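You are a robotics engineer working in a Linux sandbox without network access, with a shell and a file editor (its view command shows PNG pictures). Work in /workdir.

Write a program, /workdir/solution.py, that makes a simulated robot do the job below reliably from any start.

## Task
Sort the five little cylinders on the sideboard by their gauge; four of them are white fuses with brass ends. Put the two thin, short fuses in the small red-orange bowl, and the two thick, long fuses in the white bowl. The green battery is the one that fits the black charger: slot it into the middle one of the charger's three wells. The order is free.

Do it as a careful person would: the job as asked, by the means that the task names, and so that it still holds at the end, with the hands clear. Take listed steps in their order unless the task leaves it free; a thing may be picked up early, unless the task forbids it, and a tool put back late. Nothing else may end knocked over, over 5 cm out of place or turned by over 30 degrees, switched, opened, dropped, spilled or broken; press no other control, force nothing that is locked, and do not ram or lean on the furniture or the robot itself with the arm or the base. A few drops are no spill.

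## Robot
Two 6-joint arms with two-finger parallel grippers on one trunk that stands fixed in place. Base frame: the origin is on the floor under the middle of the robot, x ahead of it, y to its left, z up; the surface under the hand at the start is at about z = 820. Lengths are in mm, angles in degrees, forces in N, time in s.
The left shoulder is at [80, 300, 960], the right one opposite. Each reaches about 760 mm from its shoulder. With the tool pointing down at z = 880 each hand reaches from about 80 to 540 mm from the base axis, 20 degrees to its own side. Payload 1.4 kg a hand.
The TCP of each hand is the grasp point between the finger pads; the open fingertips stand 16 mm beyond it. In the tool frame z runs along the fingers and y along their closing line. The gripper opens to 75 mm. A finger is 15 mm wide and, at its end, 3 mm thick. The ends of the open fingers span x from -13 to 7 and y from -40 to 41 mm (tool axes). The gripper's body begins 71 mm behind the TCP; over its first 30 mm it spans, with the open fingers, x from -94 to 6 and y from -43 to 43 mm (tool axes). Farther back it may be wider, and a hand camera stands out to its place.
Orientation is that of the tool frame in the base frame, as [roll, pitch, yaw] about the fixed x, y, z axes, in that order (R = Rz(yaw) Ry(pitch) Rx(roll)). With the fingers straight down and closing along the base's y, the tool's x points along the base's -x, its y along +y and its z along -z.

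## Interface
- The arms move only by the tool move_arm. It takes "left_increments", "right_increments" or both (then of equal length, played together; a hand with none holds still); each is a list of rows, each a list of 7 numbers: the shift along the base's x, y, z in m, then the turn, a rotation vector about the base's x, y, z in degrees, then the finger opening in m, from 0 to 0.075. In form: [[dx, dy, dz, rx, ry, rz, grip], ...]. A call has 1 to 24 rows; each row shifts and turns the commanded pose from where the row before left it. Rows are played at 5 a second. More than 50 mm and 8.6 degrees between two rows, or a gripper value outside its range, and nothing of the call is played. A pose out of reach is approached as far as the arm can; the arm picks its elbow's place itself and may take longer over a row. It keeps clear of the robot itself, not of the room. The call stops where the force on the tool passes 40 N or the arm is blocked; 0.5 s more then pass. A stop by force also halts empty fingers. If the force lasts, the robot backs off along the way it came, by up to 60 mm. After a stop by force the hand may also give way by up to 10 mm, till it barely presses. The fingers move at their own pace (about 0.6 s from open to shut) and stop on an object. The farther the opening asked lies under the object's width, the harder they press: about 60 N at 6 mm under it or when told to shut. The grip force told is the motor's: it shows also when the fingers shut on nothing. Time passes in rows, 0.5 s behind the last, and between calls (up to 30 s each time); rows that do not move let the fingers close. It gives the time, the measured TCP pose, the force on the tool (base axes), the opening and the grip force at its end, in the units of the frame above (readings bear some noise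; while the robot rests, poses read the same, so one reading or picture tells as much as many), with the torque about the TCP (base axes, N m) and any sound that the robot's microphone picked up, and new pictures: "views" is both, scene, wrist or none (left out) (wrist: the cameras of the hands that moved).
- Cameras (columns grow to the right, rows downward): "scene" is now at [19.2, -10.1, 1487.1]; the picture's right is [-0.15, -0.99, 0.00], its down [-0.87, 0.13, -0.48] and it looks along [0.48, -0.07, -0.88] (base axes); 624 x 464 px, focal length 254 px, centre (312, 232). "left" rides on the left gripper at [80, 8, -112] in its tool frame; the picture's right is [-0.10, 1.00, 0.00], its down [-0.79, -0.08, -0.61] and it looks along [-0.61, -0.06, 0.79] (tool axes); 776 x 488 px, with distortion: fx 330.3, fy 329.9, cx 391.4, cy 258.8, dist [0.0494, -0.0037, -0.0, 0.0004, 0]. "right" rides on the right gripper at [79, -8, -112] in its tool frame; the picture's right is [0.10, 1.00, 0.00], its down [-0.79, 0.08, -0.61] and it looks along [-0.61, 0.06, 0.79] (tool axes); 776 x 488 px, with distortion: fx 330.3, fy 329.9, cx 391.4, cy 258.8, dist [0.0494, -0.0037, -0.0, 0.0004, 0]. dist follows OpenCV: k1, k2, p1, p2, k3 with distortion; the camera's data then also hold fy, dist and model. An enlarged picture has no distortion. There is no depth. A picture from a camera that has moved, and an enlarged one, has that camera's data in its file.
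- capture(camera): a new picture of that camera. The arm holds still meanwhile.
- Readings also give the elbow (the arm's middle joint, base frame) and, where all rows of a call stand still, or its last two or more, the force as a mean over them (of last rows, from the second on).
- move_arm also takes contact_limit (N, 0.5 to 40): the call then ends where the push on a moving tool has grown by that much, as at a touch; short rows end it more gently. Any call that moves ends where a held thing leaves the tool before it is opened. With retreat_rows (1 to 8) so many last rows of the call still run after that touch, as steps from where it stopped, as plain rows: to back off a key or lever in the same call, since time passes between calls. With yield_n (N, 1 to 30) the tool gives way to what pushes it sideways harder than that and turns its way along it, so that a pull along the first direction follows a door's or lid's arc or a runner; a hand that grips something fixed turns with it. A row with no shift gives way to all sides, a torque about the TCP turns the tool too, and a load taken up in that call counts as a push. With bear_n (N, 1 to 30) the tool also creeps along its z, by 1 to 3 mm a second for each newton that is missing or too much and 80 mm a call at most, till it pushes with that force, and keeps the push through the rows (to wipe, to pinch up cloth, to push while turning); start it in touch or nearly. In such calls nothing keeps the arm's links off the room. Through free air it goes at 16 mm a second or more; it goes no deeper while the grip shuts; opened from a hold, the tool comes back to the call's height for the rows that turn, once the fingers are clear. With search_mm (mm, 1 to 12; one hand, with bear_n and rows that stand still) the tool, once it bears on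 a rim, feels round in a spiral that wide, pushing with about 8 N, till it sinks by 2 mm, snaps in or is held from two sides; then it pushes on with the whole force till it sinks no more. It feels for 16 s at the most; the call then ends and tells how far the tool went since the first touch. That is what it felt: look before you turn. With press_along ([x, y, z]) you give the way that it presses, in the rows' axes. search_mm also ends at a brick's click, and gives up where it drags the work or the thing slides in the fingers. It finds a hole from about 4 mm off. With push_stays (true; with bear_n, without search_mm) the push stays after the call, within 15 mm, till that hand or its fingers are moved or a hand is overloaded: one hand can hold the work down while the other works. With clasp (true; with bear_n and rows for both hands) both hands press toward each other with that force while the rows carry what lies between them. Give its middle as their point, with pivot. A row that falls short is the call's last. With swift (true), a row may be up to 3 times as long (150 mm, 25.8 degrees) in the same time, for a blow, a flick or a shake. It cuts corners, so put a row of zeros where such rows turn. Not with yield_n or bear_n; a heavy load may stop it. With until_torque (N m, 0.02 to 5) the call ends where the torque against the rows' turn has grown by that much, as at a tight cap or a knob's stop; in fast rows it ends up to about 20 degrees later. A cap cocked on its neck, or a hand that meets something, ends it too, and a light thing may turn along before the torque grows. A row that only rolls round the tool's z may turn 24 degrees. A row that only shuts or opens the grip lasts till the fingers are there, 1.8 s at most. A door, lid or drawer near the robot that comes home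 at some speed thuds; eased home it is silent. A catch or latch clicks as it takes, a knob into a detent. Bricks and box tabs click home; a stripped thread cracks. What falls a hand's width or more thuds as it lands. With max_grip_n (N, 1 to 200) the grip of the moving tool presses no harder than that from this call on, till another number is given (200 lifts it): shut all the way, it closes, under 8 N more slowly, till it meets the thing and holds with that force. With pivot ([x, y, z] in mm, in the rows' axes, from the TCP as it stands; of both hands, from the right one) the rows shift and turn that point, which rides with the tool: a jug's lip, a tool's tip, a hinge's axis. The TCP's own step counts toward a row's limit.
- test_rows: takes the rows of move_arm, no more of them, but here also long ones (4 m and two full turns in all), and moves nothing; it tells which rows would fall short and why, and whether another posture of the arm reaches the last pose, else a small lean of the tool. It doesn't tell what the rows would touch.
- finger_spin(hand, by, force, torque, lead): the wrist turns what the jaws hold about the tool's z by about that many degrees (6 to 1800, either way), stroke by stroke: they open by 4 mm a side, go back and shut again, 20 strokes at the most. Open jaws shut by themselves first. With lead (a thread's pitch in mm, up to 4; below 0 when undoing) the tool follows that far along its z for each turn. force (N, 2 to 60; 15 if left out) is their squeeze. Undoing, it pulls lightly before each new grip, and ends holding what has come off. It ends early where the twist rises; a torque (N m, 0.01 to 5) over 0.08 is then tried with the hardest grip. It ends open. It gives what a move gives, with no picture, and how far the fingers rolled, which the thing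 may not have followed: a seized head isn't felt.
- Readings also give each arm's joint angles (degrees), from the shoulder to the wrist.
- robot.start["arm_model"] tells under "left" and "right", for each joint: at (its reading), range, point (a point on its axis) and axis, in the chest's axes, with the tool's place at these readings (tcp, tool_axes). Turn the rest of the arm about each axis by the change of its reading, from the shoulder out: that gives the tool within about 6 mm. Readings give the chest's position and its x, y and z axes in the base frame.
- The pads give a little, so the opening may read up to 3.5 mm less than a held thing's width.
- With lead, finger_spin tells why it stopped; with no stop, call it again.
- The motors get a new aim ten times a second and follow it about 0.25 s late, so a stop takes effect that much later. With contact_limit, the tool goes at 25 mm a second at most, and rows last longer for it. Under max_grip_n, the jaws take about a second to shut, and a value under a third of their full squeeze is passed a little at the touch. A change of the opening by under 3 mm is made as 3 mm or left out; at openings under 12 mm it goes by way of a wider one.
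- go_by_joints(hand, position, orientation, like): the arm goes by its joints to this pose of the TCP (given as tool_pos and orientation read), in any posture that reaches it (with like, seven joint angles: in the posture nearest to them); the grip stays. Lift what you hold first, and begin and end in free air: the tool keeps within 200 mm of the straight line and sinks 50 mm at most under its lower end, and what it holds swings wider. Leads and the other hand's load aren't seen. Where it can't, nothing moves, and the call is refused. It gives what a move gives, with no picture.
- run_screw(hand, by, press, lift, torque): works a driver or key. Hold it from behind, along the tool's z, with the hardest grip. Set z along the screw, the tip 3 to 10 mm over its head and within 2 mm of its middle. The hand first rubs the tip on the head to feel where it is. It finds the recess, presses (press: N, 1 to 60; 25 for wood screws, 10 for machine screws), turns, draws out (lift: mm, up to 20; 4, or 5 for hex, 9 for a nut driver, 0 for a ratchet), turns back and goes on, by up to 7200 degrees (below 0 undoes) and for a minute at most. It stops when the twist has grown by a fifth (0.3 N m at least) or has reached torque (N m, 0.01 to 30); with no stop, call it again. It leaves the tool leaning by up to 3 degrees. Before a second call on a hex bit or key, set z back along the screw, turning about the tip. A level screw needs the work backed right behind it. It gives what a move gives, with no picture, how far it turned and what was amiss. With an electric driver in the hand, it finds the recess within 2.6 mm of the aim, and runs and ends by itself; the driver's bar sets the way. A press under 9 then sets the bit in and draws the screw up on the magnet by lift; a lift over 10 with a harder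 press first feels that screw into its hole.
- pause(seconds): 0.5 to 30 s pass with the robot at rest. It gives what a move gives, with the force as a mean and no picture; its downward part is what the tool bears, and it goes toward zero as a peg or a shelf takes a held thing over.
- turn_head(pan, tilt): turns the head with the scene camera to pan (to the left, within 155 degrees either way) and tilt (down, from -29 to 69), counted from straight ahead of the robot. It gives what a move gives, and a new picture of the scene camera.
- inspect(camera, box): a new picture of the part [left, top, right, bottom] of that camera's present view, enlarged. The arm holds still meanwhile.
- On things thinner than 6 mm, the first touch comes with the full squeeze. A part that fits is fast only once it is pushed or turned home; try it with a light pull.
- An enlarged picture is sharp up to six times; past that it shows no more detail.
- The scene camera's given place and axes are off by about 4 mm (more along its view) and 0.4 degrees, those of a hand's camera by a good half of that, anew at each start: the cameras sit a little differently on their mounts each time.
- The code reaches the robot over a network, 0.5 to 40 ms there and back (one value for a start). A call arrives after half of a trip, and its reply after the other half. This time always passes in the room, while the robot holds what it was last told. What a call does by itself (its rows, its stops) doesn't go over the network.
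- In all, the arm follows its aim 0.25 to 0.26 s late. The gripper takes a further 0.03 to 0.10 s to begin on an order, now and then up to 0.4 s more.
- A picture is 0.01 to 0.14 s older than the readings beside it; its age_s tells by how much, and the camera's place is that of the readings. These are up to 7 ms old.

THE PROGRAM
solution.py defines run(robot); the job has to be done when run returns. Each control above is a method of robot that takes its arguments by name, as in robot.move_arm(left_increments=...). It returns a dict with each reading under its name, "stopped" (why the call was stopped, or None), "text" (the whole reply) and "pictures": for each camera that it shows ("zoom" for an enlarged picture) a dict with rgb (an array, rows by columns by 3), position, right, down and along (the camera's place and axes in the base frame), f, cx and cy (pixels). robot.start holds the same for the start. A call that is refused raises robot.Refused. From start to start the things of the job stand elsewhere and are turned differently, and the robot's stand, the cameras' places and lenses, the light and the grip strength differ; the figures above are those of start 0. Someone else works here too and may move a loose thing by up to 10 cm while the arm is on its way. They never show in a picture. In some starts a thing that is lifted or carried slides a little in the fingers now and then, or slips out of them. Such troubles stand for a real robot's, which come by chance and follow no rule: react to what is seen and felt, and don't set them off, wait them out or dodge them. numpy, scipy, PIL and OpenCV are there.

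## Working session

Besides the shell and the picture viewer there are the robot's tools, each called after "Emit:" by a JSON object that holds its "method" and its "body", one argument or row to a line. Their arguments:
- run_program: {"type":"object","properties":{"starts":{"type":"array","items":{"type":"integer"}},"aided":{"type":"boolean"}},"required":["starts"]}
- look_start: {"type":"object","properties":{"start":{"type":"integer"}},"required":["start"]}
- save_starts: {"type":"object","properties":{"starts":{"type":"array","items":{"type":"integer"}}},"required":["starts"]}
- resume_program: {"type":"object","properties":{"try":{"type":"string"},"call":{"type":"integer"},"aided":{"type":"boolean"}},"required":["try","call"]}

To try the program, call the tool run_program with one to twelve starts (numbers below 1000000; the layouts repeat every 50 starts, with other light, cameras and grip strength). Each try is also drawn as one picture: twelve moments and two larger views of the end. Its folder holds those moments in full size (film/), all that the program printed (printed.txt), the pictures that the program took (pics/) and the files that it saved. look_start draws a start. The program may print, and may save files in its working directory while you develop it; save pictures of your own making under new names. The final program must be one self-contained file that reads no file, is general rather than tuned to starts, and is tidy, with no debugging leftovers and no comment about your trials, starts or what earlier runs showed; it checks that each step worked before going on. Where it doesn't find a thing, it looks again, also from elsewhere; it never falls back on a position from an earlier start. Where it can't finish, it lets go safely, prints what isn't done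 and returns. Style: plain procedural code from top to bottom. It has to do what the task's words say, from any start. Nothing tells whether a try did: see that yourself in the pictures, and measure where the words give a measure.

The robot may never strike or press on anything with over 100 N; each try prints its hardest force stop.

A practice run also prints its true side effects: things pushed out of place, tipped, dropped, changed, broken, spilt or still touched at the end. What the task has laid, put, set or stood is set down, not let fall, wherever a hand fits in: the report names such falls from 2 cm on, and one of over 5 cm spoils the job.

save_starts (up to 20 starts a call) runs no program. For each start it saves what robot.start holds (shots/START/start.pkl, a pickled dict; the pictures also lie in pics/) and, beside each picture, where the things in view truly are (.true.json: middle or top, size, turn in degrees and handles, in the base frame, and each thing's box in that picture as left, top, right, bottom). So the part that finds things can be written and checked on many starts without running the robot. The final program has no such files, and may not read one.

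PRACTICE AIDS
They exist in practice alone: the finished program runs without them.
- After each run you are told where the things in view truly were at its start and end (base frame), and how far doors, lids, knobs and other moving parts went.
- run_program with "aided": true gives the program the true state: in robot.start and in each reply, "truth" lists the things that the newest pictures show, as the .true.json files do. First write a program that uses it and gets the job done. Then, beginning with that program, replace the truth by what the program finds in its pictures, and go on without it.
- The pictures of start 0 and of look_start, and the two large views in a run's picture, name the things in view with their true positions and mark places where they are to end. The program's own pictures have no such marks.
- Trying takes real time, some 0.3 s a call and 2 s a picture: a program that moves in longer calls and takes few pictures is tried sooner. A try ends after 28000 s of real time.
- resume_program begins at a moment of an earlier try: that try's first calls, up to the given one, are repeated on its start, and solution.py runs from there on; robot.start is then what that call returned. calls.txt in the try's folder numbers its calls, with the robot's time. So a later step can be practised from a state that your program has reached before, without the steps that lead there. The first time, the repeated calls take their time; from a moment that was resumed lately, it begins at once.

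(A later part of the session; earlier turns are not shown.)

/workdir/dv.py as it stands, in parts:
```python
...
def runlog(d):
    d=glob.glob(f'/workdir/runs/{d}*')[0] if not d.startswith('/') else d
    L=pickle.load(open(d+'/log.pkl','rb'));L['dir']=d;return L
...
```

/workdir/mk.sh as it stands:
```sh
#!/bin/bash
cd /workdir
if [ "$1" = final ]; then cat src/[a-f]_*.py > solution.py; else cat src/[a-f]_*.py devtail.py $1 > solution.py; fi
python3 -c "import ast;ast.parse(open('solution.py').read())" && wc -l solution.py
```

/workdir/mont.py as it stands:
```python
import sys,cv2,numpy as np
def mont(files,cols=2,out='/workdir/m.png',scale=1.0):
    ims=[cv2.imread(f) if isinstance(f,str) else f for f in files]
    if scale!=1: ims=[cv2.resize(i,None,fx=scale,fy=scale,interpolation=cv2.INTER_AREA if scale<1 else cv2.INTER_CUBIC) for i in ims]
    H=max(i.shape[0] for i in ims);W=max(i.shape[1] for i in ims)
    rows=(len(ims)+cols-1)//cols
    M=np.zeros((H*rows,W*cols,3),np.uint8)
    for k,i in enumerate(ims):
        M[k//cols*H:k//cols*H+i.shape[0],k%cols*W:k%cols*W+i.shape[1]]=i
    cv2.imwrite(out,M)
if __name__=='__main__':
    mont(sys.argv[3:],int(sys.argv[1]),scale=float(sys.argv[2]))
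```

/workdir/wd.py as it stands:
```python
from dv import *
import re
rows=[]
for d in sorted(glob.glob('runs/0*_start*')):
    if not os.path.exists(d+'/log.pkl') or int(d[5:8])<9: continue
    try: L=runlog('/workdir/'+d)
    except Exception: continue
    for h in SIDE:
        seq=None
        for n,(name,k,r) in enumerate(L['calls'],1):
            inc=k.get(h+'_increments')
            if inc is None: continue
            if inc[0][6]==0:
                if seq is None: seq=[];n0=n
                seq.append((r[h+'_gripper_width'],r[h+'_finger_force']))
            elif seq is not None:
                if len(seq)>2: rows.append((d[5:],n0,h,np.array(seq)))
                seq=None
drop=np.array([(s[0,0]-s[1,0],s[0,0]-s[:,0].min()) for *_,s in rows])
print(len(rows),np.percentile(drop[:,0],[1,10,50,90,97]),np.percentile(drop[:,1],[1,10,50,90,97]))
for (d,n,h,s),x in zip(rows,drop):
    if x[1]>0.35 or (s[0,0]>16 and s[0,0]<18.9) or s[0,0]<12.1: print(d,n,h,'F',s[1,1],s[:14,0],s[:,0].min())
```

```bash
cd /workdir && sed -n 100,135p runs/016_start51/out.txt | cut -c1-250; echo; sed -n 128,175p runs/016_start59/out.txt | cut -c1-250
```

```text
189 !! TROUBLE in play the thick fuse is not in the fingers
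195  survey (<battery [707.4 -32.6 857.0] [0.00 0.00 1.00] 1.89> <thick [641.7 -140.9 830.2] [0.09 -1.00 0.00] 1.00> <thick [606.1 119.8 830.2] [-0.42 -0.91 0.00] 0.96> <red [554.7 -332.5 820.0] [0.00 -0.00 1.00] 0.95> <white [556.5 253.4 820.0] [-0.
195  choose {hand=left thing=<thick [606.1 119.8 830.2] [-0.42 -0.91 0.00] 0.96> p=[603.6 122.0 842.3] opening=32.50 cost=7.98 pitch=10.00 held=<thick [1.2 -0.00 12.5] [0.98 0.00 -0.17] > put_cost=0.00 relay=None}
198  find_again <thick [606.2 118.9 829.8] [-0.42 -0.91 -0.00] 0.93> d [0.04 -0.87 -0.37]
200  sink (38) [-0.96 -0.05 39.4] [-0.15 -0.18 -0.15] lead [-0.98 -1.8 -6.5] F [-0.60 0.00 1.8]
201  find_again <thick [605.8 119.3 829.1] [-0.42 -0.91 -0.00] 0.92> d [-0.40 0.42 -0.78]
201  centre_over [-0.63 -0.73 39.4] [-0.15 -0.18 -0.05]
202  sink (22) [0.75 -1.5 23.5] [0.02 0.17 -0.03] lead [-1.6 -0.43 -8.0] F [2.0 -0.50 1.6]
203  centre_over [-1.2 -0.52 17.6] [0.28 0.70 -0.04]
204  sink (8) [-1.1 0.22 4.8] [0.02 0.17 0.07] lead [0.65 -0.11 0.98] F [7.5 -2.1 -0.10]
205  sink (0) [0.39 -0.05 2.2] [-0.01 -0.36 -0.03] lead [0.25 -0.06 -1.2] F [12.5 -4.5 2.2]
206  sink (0) [0.19 -0.65 1.6] [-0.10 -0.32 -0.03] lead [0.06 0.59 -2.8] F [6.1 -2.2 3.8]
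207  sink (0) [0.22 0.65 1.6] [-0.06 -0.01 0.01] lead [-0.14 -0.05 -4.4] F [-5.8 2.0 -1.3]
208  sink (0) [0.12 0.25 1.6] [-0.06 -0.01 0.01] lead [-0.23 -0.30 -6.0] F [-4.1 1.2 0.50]
209  sink (0) [0.70 -0.45 1.8] [-0.10 -0.32 -0.03] lead [-0.92 0.15 -7.8] F [3.7 -0.10 2.8]
211  pick <thick [0.85 -0.00 11.4] [0.98 0.00 -0.17] > 19.20
213 >find_in_hand <thick [0.85 -0.00 11.4] [0.98 0.00 -0.17] >
213  find_in_hand <thick [0.85 -0.00 11.4] [0.98 0.00 -0.17] >
213  find_again <white [557.1 257.0 819.0] [-0.00 -0.00 1.00] 0.77> d [0.62 3.6 -0.99]
213  tubes_in ()
213 >set_down <thick [557.1 257.0 841.7] [-1.00 0.09 0.00] > [0.17 -0.01 -0.98]
215  centre_over [-5.7 0.72 74.4] [-0.11 -0.69 -0.08]
216  sink (30) [0.17 1.2 25.1] [-0.06 0.21 0.12] lead [2.0 1.9 3.9] F [5.8 0.20 0.60]
217  sink (8) [1.1 0.61 9.8] [-0.06 0.11 0.12] lead [1.0 1.3 2.1] F [3.6 -0.70 0.10]
218  sink (0) [-1.0 0.53 -3.0] [0.13 0.20 0.25] lead [2.0 0.76 5.1] F [12.9 -0.80 0.30]
222  find_again <white [556.6 256.1 818.9] [-0.00 0.00 1.00] 0.82> d [-0.55 -0.89 -0.13]
222  tubes_in (<thick [0.00 1.5 20.5] [-0.99 0.10 0.00] 0.84>)
226  survey (<battery [707.3 -32.6 857.0] [0.00 0.00 1.00] 1.90> <thick [641.6 -140.7 830.2] [0.08 -1.00 0.00] 1.00> <red [554.6 -332.5 820.0] [0.00 -0.00 1.00] 0.95> <white [556.5 253.4 820.0] [-0.00 0.00 1.00] 0.92> <charger [707.3 -31.6 856.0] [1.
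226  choose {hand=right thing=<thick [641.6 -140.7 830.2] [0.08 -1.00 0.00] 1.00> p=[638.7 -145.4 842.5] opening=32.50 cost=16.70 pitch=35.00 held=<thick [3.6 -0.00 13.0] [0.82 -0.00 -0.57] > relay=([520.0 0.00 820.0] 56.89)}
229  find_again <thick [638.6 -143.5 829.9] [0.08 -1.00 0.00] 0.88> d [-3.0 -2.8 -0.32]
231  sink (38) [-3.3 -1.5 39.3] [-0.18 0.43 0.23] lead [1.6 -0.76 -6.9] F [-6.0 -1.7 0.10]
232  find_again <thick [643.1 -141.8 828.8] [0.08 -1.00 0.00] 0.84> d [4.5 1.7 -1.1]
234  centre_over [-1.4 -0.75 28.7] [0.04 -0.45 -0.06]
235  sink (22) [-2.2 -1.7 26.0] [-0.01 -0.21 0.11] lead [1.5 0.40 -0.07] F [-4.2 -0.50 -0.90]
235  centre_over [-2.2 -1.7 26.0] [-0.01 -0.21 0.11]
236  sink (8) [-1.1 -0.66 2.5] [-0.07 0.37 0.10] lead [2.5 1.1 5.5] F [9.9 1.4 0.50]

209  survey (<battery [646.2 -27.7 857.0] [0.00 0.00 1.00] 1.86> <red [552.4 -319.5 820.0] [0.00 -0.00 1.00] 0.93> <charger [648.2 -28.7 856.0] [1.00 0.00 0.00] 0.86> <thick [553.9 -227.7 830.2] [1.00 -0.06 -0.00] 0.85> <white [471.9 225.0 820.0] [-0
209  choose {hand=right thing=<thick [553.9 -227.7 830.2] [1.00 -0.06 -0.00] 0.85> p=[552.9 -227.6 837.9] opening=42.50 cost=9.55 pitch=10.00 held=<thick [0.37 0.00 7.8] [0.98 -0.00 -0.17] > relay=([460.0 0.00 820.0] 23.13)}
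211  find_again <thick [559.6 -225.9 829.8] [1.00 -0.03 -0.00] 0.66> d [5.7 1.8 -0.44]
213  sink (38) [-1.4 -0.34 28.7] [-0.16 1.7 0.09] lead [4.2 0.23 6.8] F [7.6 1.1 1.3]
214  find_again <thick [558.8 -226.0 829.2] [1.00 -0.04 -0.00] 0.67> d [-0.83 -0.06 -0.58]
214  centre_over [-0.63 -0.29 28.8] [-0.15 1.7 0.84]
215  sink (22) [0.47 -0.24 22.2] [-0.06 0.00 0.42] lead [3.8 0.48 6.5] F [14.0 1.9 0.70]
215  centre_over [0.47 -0.24 22.2] [-0.06 0.00 0.42]
216  sink (8) [0.66 0.87 11.2] [-0.04 -0.30 0.05] lead [3.2 -0.41 3.2] F [4.6 -0.20 0.10]
217  sink (0) [-0.75 0.32 4.2] [-0.04 -0.30 -0.05] lead [4.0 -0.77 -1.1] F [10.7 -0.10 3.1]
218  sink (0) [-0.86 0.22 3.7] [-0.04 -0.30 -0.05] lead [4.8 -1.0 -4.9] F [6.0 0.50 3.6]
219  sink (0) [-1.3 -0.44 2.7] [-0.01 -0.00 -0.06] lead [6.2 -0.60 -7.6] F [-11.0 -2.0 0.60]
220  sink (0) [-0.93 0.13 2.6] [-0.10 0.10 0.02] lead [7.2 -0.76 -10.2] F [-14.2 -2.1 2.4]
221  sink (0) [-0.52 -1.2 2.6] [0.02 0.19 -0.16] lead [7.8 0.47 -12.8] F [-4.0 -1.00 4.0]
223  pick <thick [0.88 0.00 6.7] [0.98 -0.00 -0.18] > 19.30
225 >find_in_hand <thick [0.88 0.00 6.7] [0.98 -0.00 -0.18] >
225  find_in_hand <thick [0.88 0.00 6.7] [0.98 -0.00 -0.18] >
225 >set_down <thick [460.0 0.00 831.2] [-0.92 -0.39 -0.00] > [0.16 0.07 -0.98]
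226  centre_over [-1.1 0.34 86.0] [0.28 -0.15 -0.37]
227  sink (30) [-3.3 -1.1 19.1] [-0.82 1.3 -0.12] lead [4.2 0.58 9.3] F [7.2 5.6 0.00]
228  sink (8) [0.19 0.51 10.6] [0.00 -0.13 0.07] lead [4.1 0.09 6.7] F [7.9 6.2 0.40]
229  sink (0) [0.72 0.69 1.9] [0.19 -0.38 -0.00] lead [3.4 -0.58 4.6] F [6.7 4.7 0.90]
230  sink (0) [0.36 -0.98 3.1] [0.16 -0.28 -0.11] lead [3.0 0.44 1.4] F [-3.7 -3.0 -1.00]
231  sink (0) [-0.70 0.06 3.3] [0.17 -0.28 0.09] lead [3.8 0.37 -1.9] F [-6.3 -4.3 -0.90]
232  sink (0) [-0.33 -0.26 1.0] [0.09 -0.10 -0.01] lead [4.1 0.59 -3.0] F [-4.9 -4.4 -0.50]
239  survey (<battery [646.2 -27.8 857.0] [0.00 0.00 1.00] 1.86> <red [552.2 -319.4 820.0] [-0.00 -0.00 1.00] 0.93> <charger [648.2 -28.8 856.0] [1.00 0.00 0.00] 0.86> <white [472.0 225.0 820.0] [-0.00 -0.00 1.00] 0.82> <thick [458.1 -3.3 830.2] [-0.
239  choose {hand=left thing=<thick [458.1 -3.3 830.2] [-0.92 -0.39 0.00] 0.68> p=[456.5 -4.0 838.2] opening=42.50 cost=2.20 pitch=15.00 held=<thick [0.42 0.00 8.2] [0.97 -0.00 -0.26] > put_cost=2.00 relay=None}
242  find_again <thick [456.0 -3.4 829.5] [-0.92 -0.39 0.00] 0.82> d [-2.1 -0.05 -0.73]
244  sink (38) [-1.6 -0.70 28.4] [0.67 0.94 -0.23] lead [2.2 -0.88 7.1] F [5.5 -4.2 0.60]
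245  find_again <thick [457.1 -4.3 828.5] [-0.93 -0.38 0.00] 0.63> d [1.1 -0.88 -0.93]
246  centre_over [0.62 0.15 28.0] [0.07 -0.09 0.24]
247  sink (22) [-0.21 0.16 22.7] [0.11 -0.18 0.24] lead [1.8 -1.2 6.8] F [4.2 -3.0 0.90]
247  centre_over [-0.21 0.16 22.7] [0.11 -0.18 0.24]
248  sink (8) [0.97 -0.30 12.9] [-0.16 -0.52 0.14] lead [0.86 -0.89 1.9] F [2.4 -2.8 0.00]
249  sink (0) [0.44 -0.88 4.4] [-0.30 -0.68 -0.02] lead [0.44 -0.01 -2.5] F [0.40 -0.30 1.00]
250  sink (0) [0.22 0.12 3.0] [-0.21 -0.42 -0.16] lead [0.22 -0.14 -5.6] F [-7.3 4.4 -0.30]
251  sink (0) [0.13 -0.18 2.8] [-0.07 -0.25 -0.11] lead [0.11 0.04 -8.4] F [-4.4 3.9 1.2]
252  sink (0) [0.21 0.02 2.6] [-0.07 -0.25 -0.11] lead [-0.11 0.01 -11.0] F [-4.6 3.2 2.4]
253  sink (0) [0.72 0.23 2.3] [0.17 0.18 -0.10] lead [-0.83 -0.21 -13.3] F [-3.4 3.2 3.9]
255  pick <thick [0.93 -0.00 7.0] [0.97 -0.00 -0.26] > 19.30
258 >find_in_hand <thick [0.93 -0.00 7.0] [0.97 -0.00 -0.26] >
258  find_in_hand <thick [0.93 -0.00 7.0] [0.97 -0.00 -0.26] >
258  find_again <white [468.8 227.9 817.9] [-0.00 -0.00 1.00] 0.78> d [-3.3 3.0 -2.1]
258  tubes_in (<thick [1.5 3.0 20.5] [-0.98 0.21 0.00] 0.98>)
258 >set_down <thick [464.8 205.2 847.1] [-0.98 0.17 -0.00] > [0.25 -0.04 -0.97]
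259  centre_over [-0.81 -0.69 62.3] [0.17 1.1 0.04]
260  sink (30) [0.58 0.34 36.1] [-0.23 -0.89 0.11] lead [0.23 0.35 -0.28] F [1.5 -1.4 2.8]
261  sink (8) [-0.02 0.65 11.4] [-0.10 -0.60 -0.16] lead [0.26 -0.31 -3.7] F [0.70 -0.40 2.0]
```

```bash
cd /workdir && cat > q.py <<'E'
from dv import *
for d,h,ns in (('016_start59','right',range(195,201)),('016_start51','left',range(186,191))):
    L=runlog(d)
    for n in ns:
        name,k,r=L['calls'][n-1]
        print(n,name,len(k.get(h+'_increments',[])),r[h+'_tool_pos'],r[h+'_orientation'],r[h+'_force'],r[h+'_ft_torque'],r[h+'_gripper_width'],r[h+'_finger_force'],r['stopped'])
E
python3 q.py; python3 wd.py | tail -22 | cut -c1-220
```

```text
195 move_arm 1 [547.0, -229.0, 854.3] [-177.9, 55.3, 174.5] [-3.9, -0.1, 6.4] [0.14, 0.23, 0.14] 42.6 0.0 None
196 move_arm 1 [546.8, -228.7, 853.5] [-177.7, 55.3, 174.6] [-7.3, -1.1, 6.4] [0.16, 0.08, 0.13] 42.8 0.0 None
197 move_arm 1 [546.9, -229.1, 853.2] [-177.5, 55.2, 175.0] [-11.4, -0.6, 7.0] [0.16, 0.07, 0.07] 42.6 0.0 None
198 move_arm 3 [550.1, -226.6, 855.1] [-178.3, 55.8, 174.7] [1.7, 0.5, -0.2] [-0.02, 0.15, 0.0] 34.7 0.1 stopped in row 1 (right hand): the force on the tool passed its limit at 40 N (the readings are from after the stop); the commanded pose is now the measured one
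199 move_arm 8 [542.2, -227.9, 934.9] [-177.2, 54.0, 175.6] [-0.4, -0.5, -4.7] [-0.01, -0.1, -0.01] 19.1 56.8 None
200 move_arm 1 [547.8, -227.8, 941.4] [-177.9, 55.2, 175.0] [3.6, 3.1, -1.7] [-0.07, 0.06, -0.03] 19.1 57.3 None
186 move_arm 1 [607.4, 116.8, 839.4] [-164.1, 18.4, -106.6] [-3.0, 1.7, 3.0] [0.07, 0.03, -0.03] 32.4 0.0 None
187 move_arm 1 [607.4, 116.9, 839.5] [-164.1, 18.4, -106.5] [-2.2, 1.0, 2.1] [0.11, -0.01, 0.02] 32.4 0.0 None
188 move_arm 3 [606.6, 117.4, 838.7] [-164.4, 18.3, -106.6] [-2.2, 0.1, 3.9] [0.15, 0.01, 0.01] 19.2 49.9 None
189 move_arm 8 [589.6, 123.3, 870.8] [-167.8, 18.4, -107.8] [-6.8, 2.0, -1.3] [0.06, 0.07, 0.02] 0.0 36.4 stopped in row 6 (left hand): the held thing left the tool; the commanded pose is now the measured one
190 move_arm 7 [570.9, 130.2, 923.3] [-168.4, 18.4, -108.0] [5.8, -2.3, -0.7] [-0.01, -0.04, 0.0] 0.0 35.9 None
221 [0.  0.  0.  0.  0.2] [0.  0.  0.  0.2 0.3]
011_start3 51 right F 58.9 [11.6 11.6 11.6 11.6 11.6 11.6 11.6 11.6 11.6 11.6 11.6 11.6 11.6 11.6] 11.6
013_start9 211 right F 57.4 [18.8 18.8 18.8 18.8 18.8 18.8 18.8 18.8 18.8 18.8] 18.8
015_start14 80 right F 50.2 [12.8 12.8 12.4 12.4 12.4 12.4 12.4 12.4 12.4 12.4 12.4 12.4 12.4 12.4] 12.4
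015_start23 201 left F 50.9 [19.3 18.5 18.5 18.2  0. ] 0.0
016_start51 188 left F 36.4 [19.2  0.   0. ] 0.0
016_start51 118 right F 49.8 [12.8 12.8 12.8 12.8 12.8 12.4 12.4 12.4 12.4 12.4 12.4 12.4] 12.4
016_start59 198 right F 56.8 [34.7 19.1 19.1 19.1 19.1 19.1] 19.1
```

```bash
cd /workdir && cat > gd.py <<'E'
import re,glob,numpy as np
rows=[]
for d in sorted(glob.glob('runs/0*_start*')):
    if int(d[5:8])<9: continue
    try: T=open(d+'/out.txt').read()
    except Exception: continue
    for m in re.finditer(r'(\d+)  choose \{hand=(\w+) thing=<(\w+) \[(.*?)\] \[(.*?)\].*?opening=([\d.]+) cost=([\d.]+) pitch=([-\d.]+) held=<\w+ \[(.*?)\] \[(.*?)\].*?relay=(.)',T):
        if m[3]=='battery': continue
        c=np.array(m[9].split(),float);a=np.array(m[10].split(),float)
        n=np.array([-a[2],0,a[0]]);g=max((np.array([x,0,16])-c)@n for x in (1,7))
        rows.append((g,d[5:],m[1],m[2],m[3],m[6],m[7],m[8],m[11]))
rows.sort()
print(len(rows))
for k in ('thin','thick'):
    g=np.array([r[0] for r in rows if r[4]==k]);print(k,len(g),np.histogram(g,[0,2.5,3,3.5,4,4.5,5,5.5,6.5,10])[0])
for r in rows[:26]: print('%.1f'%r[0],*r[1:])
print([r for r in rows if r[1] in('015_start23','016_start51') and r[4]=='thick'])
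E
python3 gd.py
```

```text
185
thin 85 [ 0  0  1  0 13  0  0 71  0]
thick 100 [ 0  0  0  0 10  0 18  1 71]
3.3 016_start65 237 right thin 26.00 9.74 20.00 N
4.1 011_start8 158 right thin 36.00 4.89 10.00 N
4.1 013_start16 175 right thin 36.00 8.25 10.00 N
4.1 013_start20 146 right thin 36.00 4.50 10.00 N
4.1 016_start51 104 right thin 36.00 3.31 10.00 N
4.1 016_start66 141 right thin 36.00 3.72 10.00 N
4.1 011_start1 202 right thin 36.00 4.34 35.00 N
4.1 013_start12 157 right thin 36.00 5.84 35.00 N
4.2 016_start51 137 right thin 36.00 6.45 40.00 N
4.2 016_start73 205 right thin 36.00 9.91 50.00 N
4.2 013_start16 149 right thin 36.00 5.21 15.00 N
4.2 013_start15 156 right thin 36.00 8.26 30.00 N
4.2 015_start27 118 right thin 36.00 5.31 30.00 N
4.3 016_start66 171 right thin 36.00 6.19 5.00 N
4.3 015_start27 187 right thick 32.50 14.63 35.00 (
4.4 016_start51 171 left thick 32.50 9.71 20.00 N
4.4 011_start1 233 left thick 32.50 5.47 15.00 N
4.4 016_start73 174 left thick 32.50 5.20 15.00 N
4.4 015_start27 154 left thick 32.50 5.40 35.00 N
4.4 016_start51 226 right thick 32.50 16.70 35.00 (
4.4 015_start23 189 left thick 32.50 5.06 10.00 N
4.4 016_start51 195 left thick 32.50 7.98 10.00 N
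4.4 011_start1 266 right thick 32.50 12.23 30.00 (
4.4 013_start12 186 left thick 32.50 6.27 25.00 N
5.1 011_start6 194 left thick 42.50 5.16 40.00 N
5.1 013_start11 150 left thick 42.50 3.65 40.00 N
[(np.float64(4.3580000000000005), '016_start51', '171', 'left', 'thick', '32.50', '9.71', '20.00', 'N'), (np.float64(4.398), '016_start51', '226', 'right', 'thick', '32.50', '16.70', '35.00', '('), (np.float64(4.416), '015_start23', '189', 'left', 'thick', '32.50', '5.06', '10.00', 'N'), (np.float64(4.416), '016_start51', '195', 'left', 'thick', '32.50', '7.98', '10.00', 'N'), (np.float64(5.1160000000000005), '016_start51', '259', 'left', 'thick', '42.50', '2.08', '15.00', 'N'), (np.float64(9.239799999999999), '015_start23', '93', 'left', 'thick', '42.50', '1.00', '35.00', 'N')]
```

```bash
cd /workdir && cat > exp7.py <<'E'

def experiment(robot):
    h='left'
    def go(rows,**k):
        r=robot.move_arm(left_increments=rows,**k)
        t=[x for x in r.get('truth',[]) if '60 A' in x.get('name','')]
        print(r[h+'_tool_pos'],r[h+'_orientation'],r[h+'_gripper_width'],r[h+'_finger_force'],r['stopped'],[(x.get('middle')) for x in t])
        return r
    r=go([[0]*7]*2,views='both')
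    robot.inspect(camera='left',box=[250,180,540,400])
    robot.inspect(camera='scene',box=[200,120,330,220])
    for i in range(8):
        r=go([[-0.002,0.0007,0.006,0,0,0,0]],views='wrist')
    robot.inspect(camera='left',box=[250,180,540,400])
E
./mk.sh exp7.py
```

```text
1650 solution.py
```

Emit:
{"method": "resume_program", "body": {
  "try": "016_start51",
  "call": 188,
  "aided": true
}}

```text
start 51: the program ran to its end; ended at 340 s after 12 calls; force stops 0; side effects: fuse is still touched; picture: runs/017_start51/film.png
truly, at the start (base frame, mm): 30 A cartridge fuse middle [520.0, -57.0, 827.0], turned 31.0 degrees; salsa bowl middle [547.0, -332.0, 842.0], turned -30.0 degrees; 30 A cartridge fuse middle [469.0, 91.0, 827.0], turned -157.0 degrees; 60 A cartridge fuse middle [632.0, -139.0, 830.0], turned -175.0 degrees; soup bowl middle [549.0, 256.0, 852.0], turned 24.0 degrees; 60 A cartridge fuse middle [608.0, 118.0, 830.0], turned 157.0 degrees; rechargeable battery middle [580.0, -66.0, 845.0], turned 171.0 degrees; charger well 2 top [700.0, -30.0, 832.0], turned -90.0 degrees; key card middle [540.0, 480.0, 821.0], turned 102.0 degrees; vaporiser switch middle [674.0, 190.0, 832.0], slid to -0.0 (shut 0.0, open 8.0); games drawer middle [596.0, -140.0, 713.0], slid to 0.0 (shut 0.0, open 312.0); sideboard top drawer middle [587.0, 367.0, 652.0], slid to 0.0 (shut 0.0, open 312.0); mosquito vaporiser middle [730.0, 190.0, 835.0], turned -90.0 degrees; charger switch middle [662.0, -50.0, 863.0], slid to 0.0 (shut 0.0, open 14.0); router middle [780.0, -330.0, 905.0], turned -90.0 degrees; dynamo torch middle [747.0, 431.0, 840.0], turned -100.0 degrees
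truly, at the end (base frame, mm): 30 A cartridge fuse middle [550.0, -332.0, 834.0], turned 85.0 degrees; salsa bowl middle [547.0, -332.0, 842.0], turned -30.0 degrees; 30 A cartridge fuse middle [546.0, -345.0, 834.0], turned 86.0 degrees; 60 A cartridge fuse middle [632.0, -139.0, 830.0], turned -175.0 degrees; soup bowl middle [549.0, 256.0, 852.0], turned 24.0 degrees; 60 A cartridge fuse middle [587.0, 125.0, 845.0], turned 157.0 degrees; rechargeable battery middle [701.0, -32.0, 857.0], turned 171.0 degrees; charger well 2 top [700.0, -30.0, 832.0], turned -90.0 degrees; vaporiser switch middle [674.0, 190.0, 832.0], slid to -0.0 (shut 0.0, open 8.0); mosquito vaporiser middle [730.0, 190.0, 835.0], turned -90.0 degrees; battery charger middle [690.0, -30.0, 838.0], turned -90.0 degrees; charger switch middle [662.0, -50.0, 863.0], slid to 0.0 (shut 0.0, open 14.0); mosquito vaporiser cord middle [843.0, 200.0, 884.0]; battery charger cord middle [838.0, -8.0, 864.0]; games drawer middle [596.0, -140.0, 713.0], slid to 0.0 (shut 0.0, open 312.0); sideboard top drawer middle [587.0, 367.0, 652.0], slid to 0.0 (shut 0.0, open 312.0)
truly, parts that move: vaporiser switch slides from 0 (shut) to 8 (open) mm: -0 at the start, -0 to -0 on the way, -0 at the end; games drawer slides from 0 (shut) to 312 (open) mm: 0 at the start, 0 to 0 on the way, 0 at the end; sideboard top drawer slides from 0 (shut) to 312 (open) mm: 0 at the start, 0 to 0 on the way, 0 at the end; charger switch slides from 0 (shut) to 14 (open) mm: 0 at the start, 0 to 0 on the way, 0 at the end; safe key 2 slides from 0 (shut) to 2 (open) mm: -0 at the start, -0 to -0 on the way, -0 at the end; safe door turns from 0 (shut) to 100 (open) degrees: 0 at the start, 0 to 0 on the way, 0 at the end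; safe key 3 slides from 0 (shut) to 2 (open) mm: -0 at the start, -0 to -0 on the way, -0 at the end; bedding drawer slides from 0 (shut) to 312 (open) mm: 0 at the start, 0 to 0 on the way, 0 at the end
[606.6, 117.3, 838.9] [-164.4, 18.3, -106.6] 19.2 50.5 None [None, None]
[606.3, 116.8, 839.4] [-164.3, 18.3, -106.6] 19.2 50.2 None [None, None]
[604.4, 117.1, 839.2] [-164.5, 18.3, -106.7] 19.2 50.1 None [None, None]
[601.0, 118.9, 840.3] [-165.1, 18.3, -106.9] 19.2 49.7 None [None, None]
[594.0, 121.7, 840.4] [-166.6, 18.4, -107.3] 19.2 49.9 None [None, None]
[589.2, 123.3, 841.5] [-167.8, 18.3, -107.7] 19.2 50.0 None [None, None]
[587.1, 123.5, 848.8] [-167.6, 18.3, -107.7] 19.2 49.6 None [None, None]
[584.3, 123.7, 853.5] [-167.9, 18.3, -107.8] 19.2 50.0 None [None, None]
[583.7, 124.8, 860.5] [-167.6, 18.3, -107.7] 19.2 50.0 None [None, None]
```

```bash
cd /workdir && ls runs/017_start51/pics | grep png | tail -20; python3 - <<'E'
import cv2,glob,numpy as np
fs=sorted(glob.glob('runs/017_start51/pics/*.png'))
z=[f for f in fs if 'zoom' in f][-3:]
l=[f for f in fs if 'left' in f]
print(z,l[-9:])
ims=[cv2.resize(cv2.imread(f),(640,440)) for f in (z[0],z[2],z[1],l[-1])]
cv2.imwrite('m.png',np.vstack([np.hstack(ims[:2]),np.hstack(ims[2:])]))
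E
```

```text
224_left.png
224_scene.png
225_zoom.png
226_zoom.png
227_left.png
228_left.png
229_left.png
230_left.png
231_left.png
232_left.png
233_left.png
234_left.png
235_zoom.png
['runs/017_start51/pics/225_zoom.png', 'runs/017_start51/pics/226_zoom.png', 'runs/017_start51/pics/235_zoom.png'] ['runs/017_start51/pics/224_left.png', 'runs/017_start51/pics/227_left.png', 'runs/017_start51/pics/228_left.png', 'runs/017_start51/pics/229_left.png', 'runs/017_start51/pics/230_left.png', 'runs/017_start51/pics/231_left.png', 'runs/017_start51/pics/232_left.png', 'runs/017_start51/pics/233_left.png', 'runs/017_start51/pics/234_left.png']
```

View /workdir/m.png

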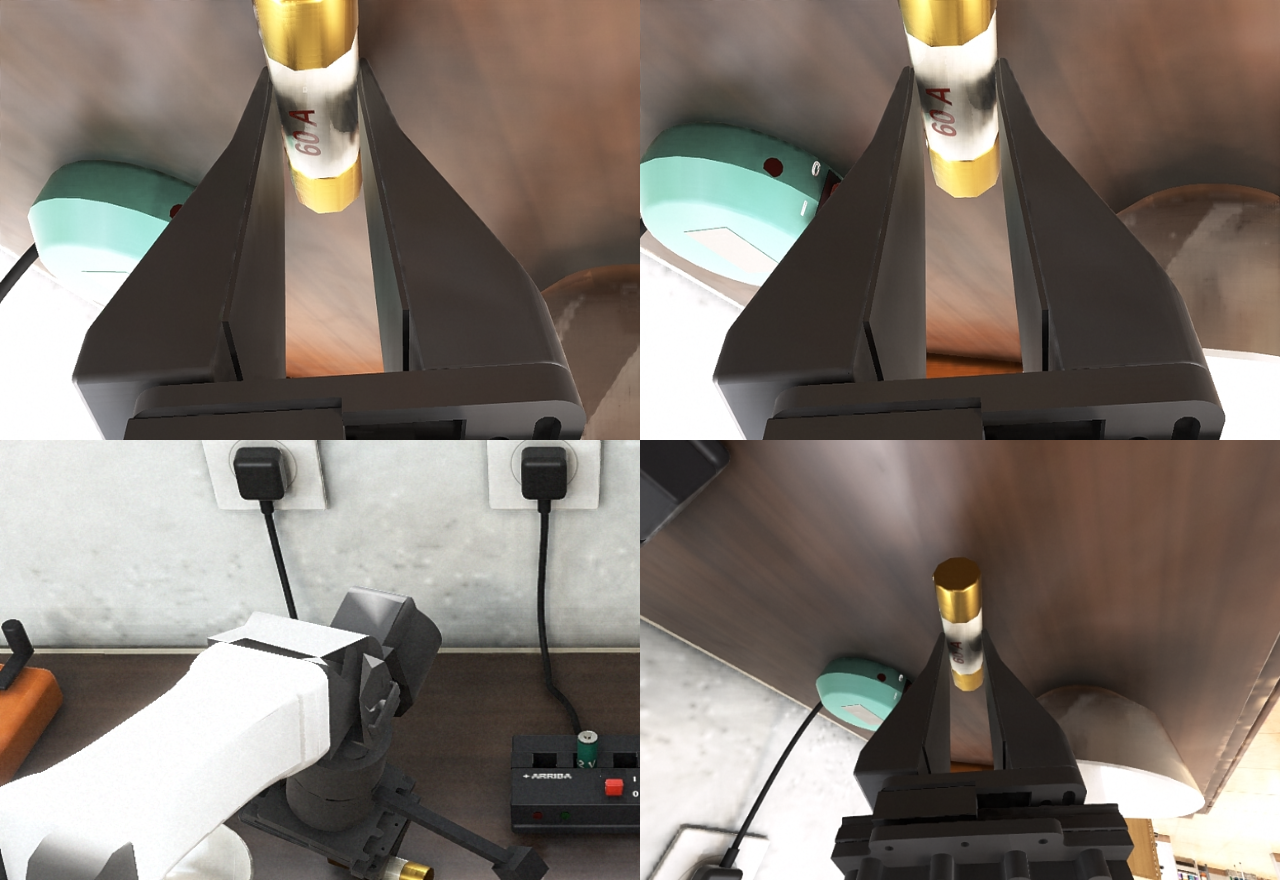

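```bash
cd /workdir && cat > q.py <<'E'
from dv import *
import sys
L=runlog('016_start59')
for h in ('right',):
    c=None;last=0
    for n,(name,k,r) in enumerate(L['calls'],1):
        p=np.array(r[h+'_tool_pos']) if h+'_tool_pos' in r else None
        if c is None: c=p.copy()
        inc=k.get(h+'_increments')
        if inc is None: continue
        c=c+1000*np.array(inc)[:,:3].sum(0)
        if r['stopped'] or 'out of reach' in r['text']: c=p.copy();print('reset')
        if n-last>3 or 186<n<215 or len(inc)>9: print(n,'gap',n-last,len(inc),'lead',c-p,'z',p[2])
        last=n
print(L['calls'][199][2]['text'][:1500])
E
python3 q.py
```

```text
4 gap 4 4 lead [ 1.3 -1.2  6.5] z 921.0
5 gap 1 12 lead [-1.4  3.4 -0.5] z 1000.5
26 gap 21 21 lead [ 2.3  1.  -1.9] z 961.4
28 gap 1 17 lead [ 1.2 -1.2  4.7] z 960.7
30 gap 1 23 lead [-1.4  2.2  3.4] z 961.6
36 gap 1 23 lead [-0.1  2.4 -1.3] z 967.1
38 gap 1 16 lead [ 1.7 -0.1  5.7] z 964.8
40 gap 1 24 lead [-3.2  1.3  0.2] z 1006.9
56 gap 15 24 lead [ 2.5  3.7 -0.9] z 995.7
62 gap 5 2 lead [ 2.3  4.  -0.9] z 992.3
68 gap 6 2 lead [ 2.2  3.8 -1. ] z 992.4
85 gap 17 24 lead [-3.2  0.4 -0.3] z 1011.1
124 gap 38 24 lead [ 0.8  3.6 -1.2] z 954.8
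142 gap 1 19 lead [ 0.5  0.3 -3. ] z 928.3
153 gap 1 17 lead [-0.5  1.1 -1.1] z 1004.5
157 gap 4 17 lead [ 2.5  0.9 -0.8] z 927.5
173 gap 1 12 lead [ 1.2  2.6 -2.2] z 936.1
183 gap 1 18 lead [ 1.1  0.5 -0.1] z 1003.1
187 gap 4 19 lead [-0.7  0.8 -4.8] z 944.6
188 gap 1 2 lead [-0.7  0.9 -4.7] z 944.5
189 gap 1 4 lead [ 1.1 -0.5 -1.9] z 942.0
190 gap 1 3 lead [-0.7  0.2 -4.6] z 894.3
191 gap 1 2 lead [-0.7  0.2 -4.5] z 894.2
192 gap 1 1 lead [-1.   0.4 -2.5] z 892.3
193 gap 1 1 lead [-1.2  0.  -4.7] z 877.5
194 gap 1 1 lead [-0.9 -0.8 -4.9] z 857.8
195 gap 1 1 lead [-1.1 -1.  -9.8] z 854.3
196 gap 1 1 lead [ -1.1  -1.6 -13.8] z 853.5
197 gap 1 1 lead [ -1.2  -1.7 -17.6] z 853.2
reset
198 gap 1 3 lead [0. 0. 0.] z 855.1
199 gap 1 8 lead [ 6.7  1.5 13.7] z 934.9
200 gap 1 1 lead [ 7.3  2.3 12.3] z 941.4
201 gap 1 4 lead [ 3.3  1.6 -0.3] z 898.2
202 gap 1 2 lead [ 3.4  1.6 -1. ] z 863.9
203 gap 1 1 lead [ 2.7  1.3 -1.1] z 855.2
204 gap 1 3 lead [ 1.8  0.9 -1.8] z 855.9
205 gap 1 7 lead [ 4.5  2.2 10.3] z 933.8
206 gap 1 22 lead [-0.4  2.3  2.1] z 1015.7
210 gap 4 22 lead [ 2.2  1.5 -0.2] z 928.3
211 gap 1 2 lead [ 1.6  1.2 -1.1] z 929.2
212 gap 1 2 lead [ 2.4  2.2 -1.1] z 929.1
213 gap 1 3 lead [3.9 2.5 8.9] z 869.7
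214 gap 1 2 lead [3.9 2.5 8.8] z 869.8
224 gap 1 15 lead [1.3 2.1 1.5] z 926.5
235 gap 1 24 lead [1.6 0.2 5.4] z 1020.7
236 gap 1 14 lead [1.9 1.8 0.2] z 1006.0
282 gap 46 19 lead [ 2.4  2.6 -1.1] z 958.8
284 gap 1 18 lead [2.7 0.8 1.7] z 1002.5
294 gap 10 24 lead [2.8 4.  0.1] z 963.0
299 gap 1 12 lead [2.5 0.1 6.2] z 944.1
303 gap 1 19 lead [0.8 2.8 2.2] z 1003.6
318 gap 15 18 lead [0.4 1.8 2.2] z 957.6
320 gap 1 18 lead [2.7 0.5 1.1] z 1005.2
t: 357.6
left_tool_pos: [236.3, 401.9, 1000.7]
left_orientation: [-179.5, 10.5, -159.9]
left_force: [0.7, -0.6, -0.3]
left_ft_torque: [-0.01, 0.01, -0.01]
left_gripper_width: 75.0
left_finger_force: 0.1
left_joint angles: [-29.8, -14.7, 0.0, 111.7, 72.7, 87.7, -9.6]
left_elbow: [19.0, 277.0, 1214.9]
right_tool_pos: [547.8, -227.8, 941.4]
right_orientation: [-177.9, 55.2, 175.0]
right_force: [3.6, 3.1, -1.7]
right_ft_torque: [-0.07, 0.06, -0.03]
right_gripper_width: 19.1
right_finger_force: 57.3
right_joint angles: [13.2, 16.5, 0.0, 109.8, 0.2, 106.9, 10.7]
right_elbow: [152.0, -277.9, 1213.0]
right joints allow a turn about the tool's z of: [110.0, -130.0]
chest position: [0.2, 0.0, 959.8]
chest axes: [[1.0, 0.0, 0.0], [0.0, 1.0, 0.0], [0.0, 0.0, 1.0]]
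head pan, tilt: [0.0, 52.0]
stops so far: 1, the hardest at 40 N
```

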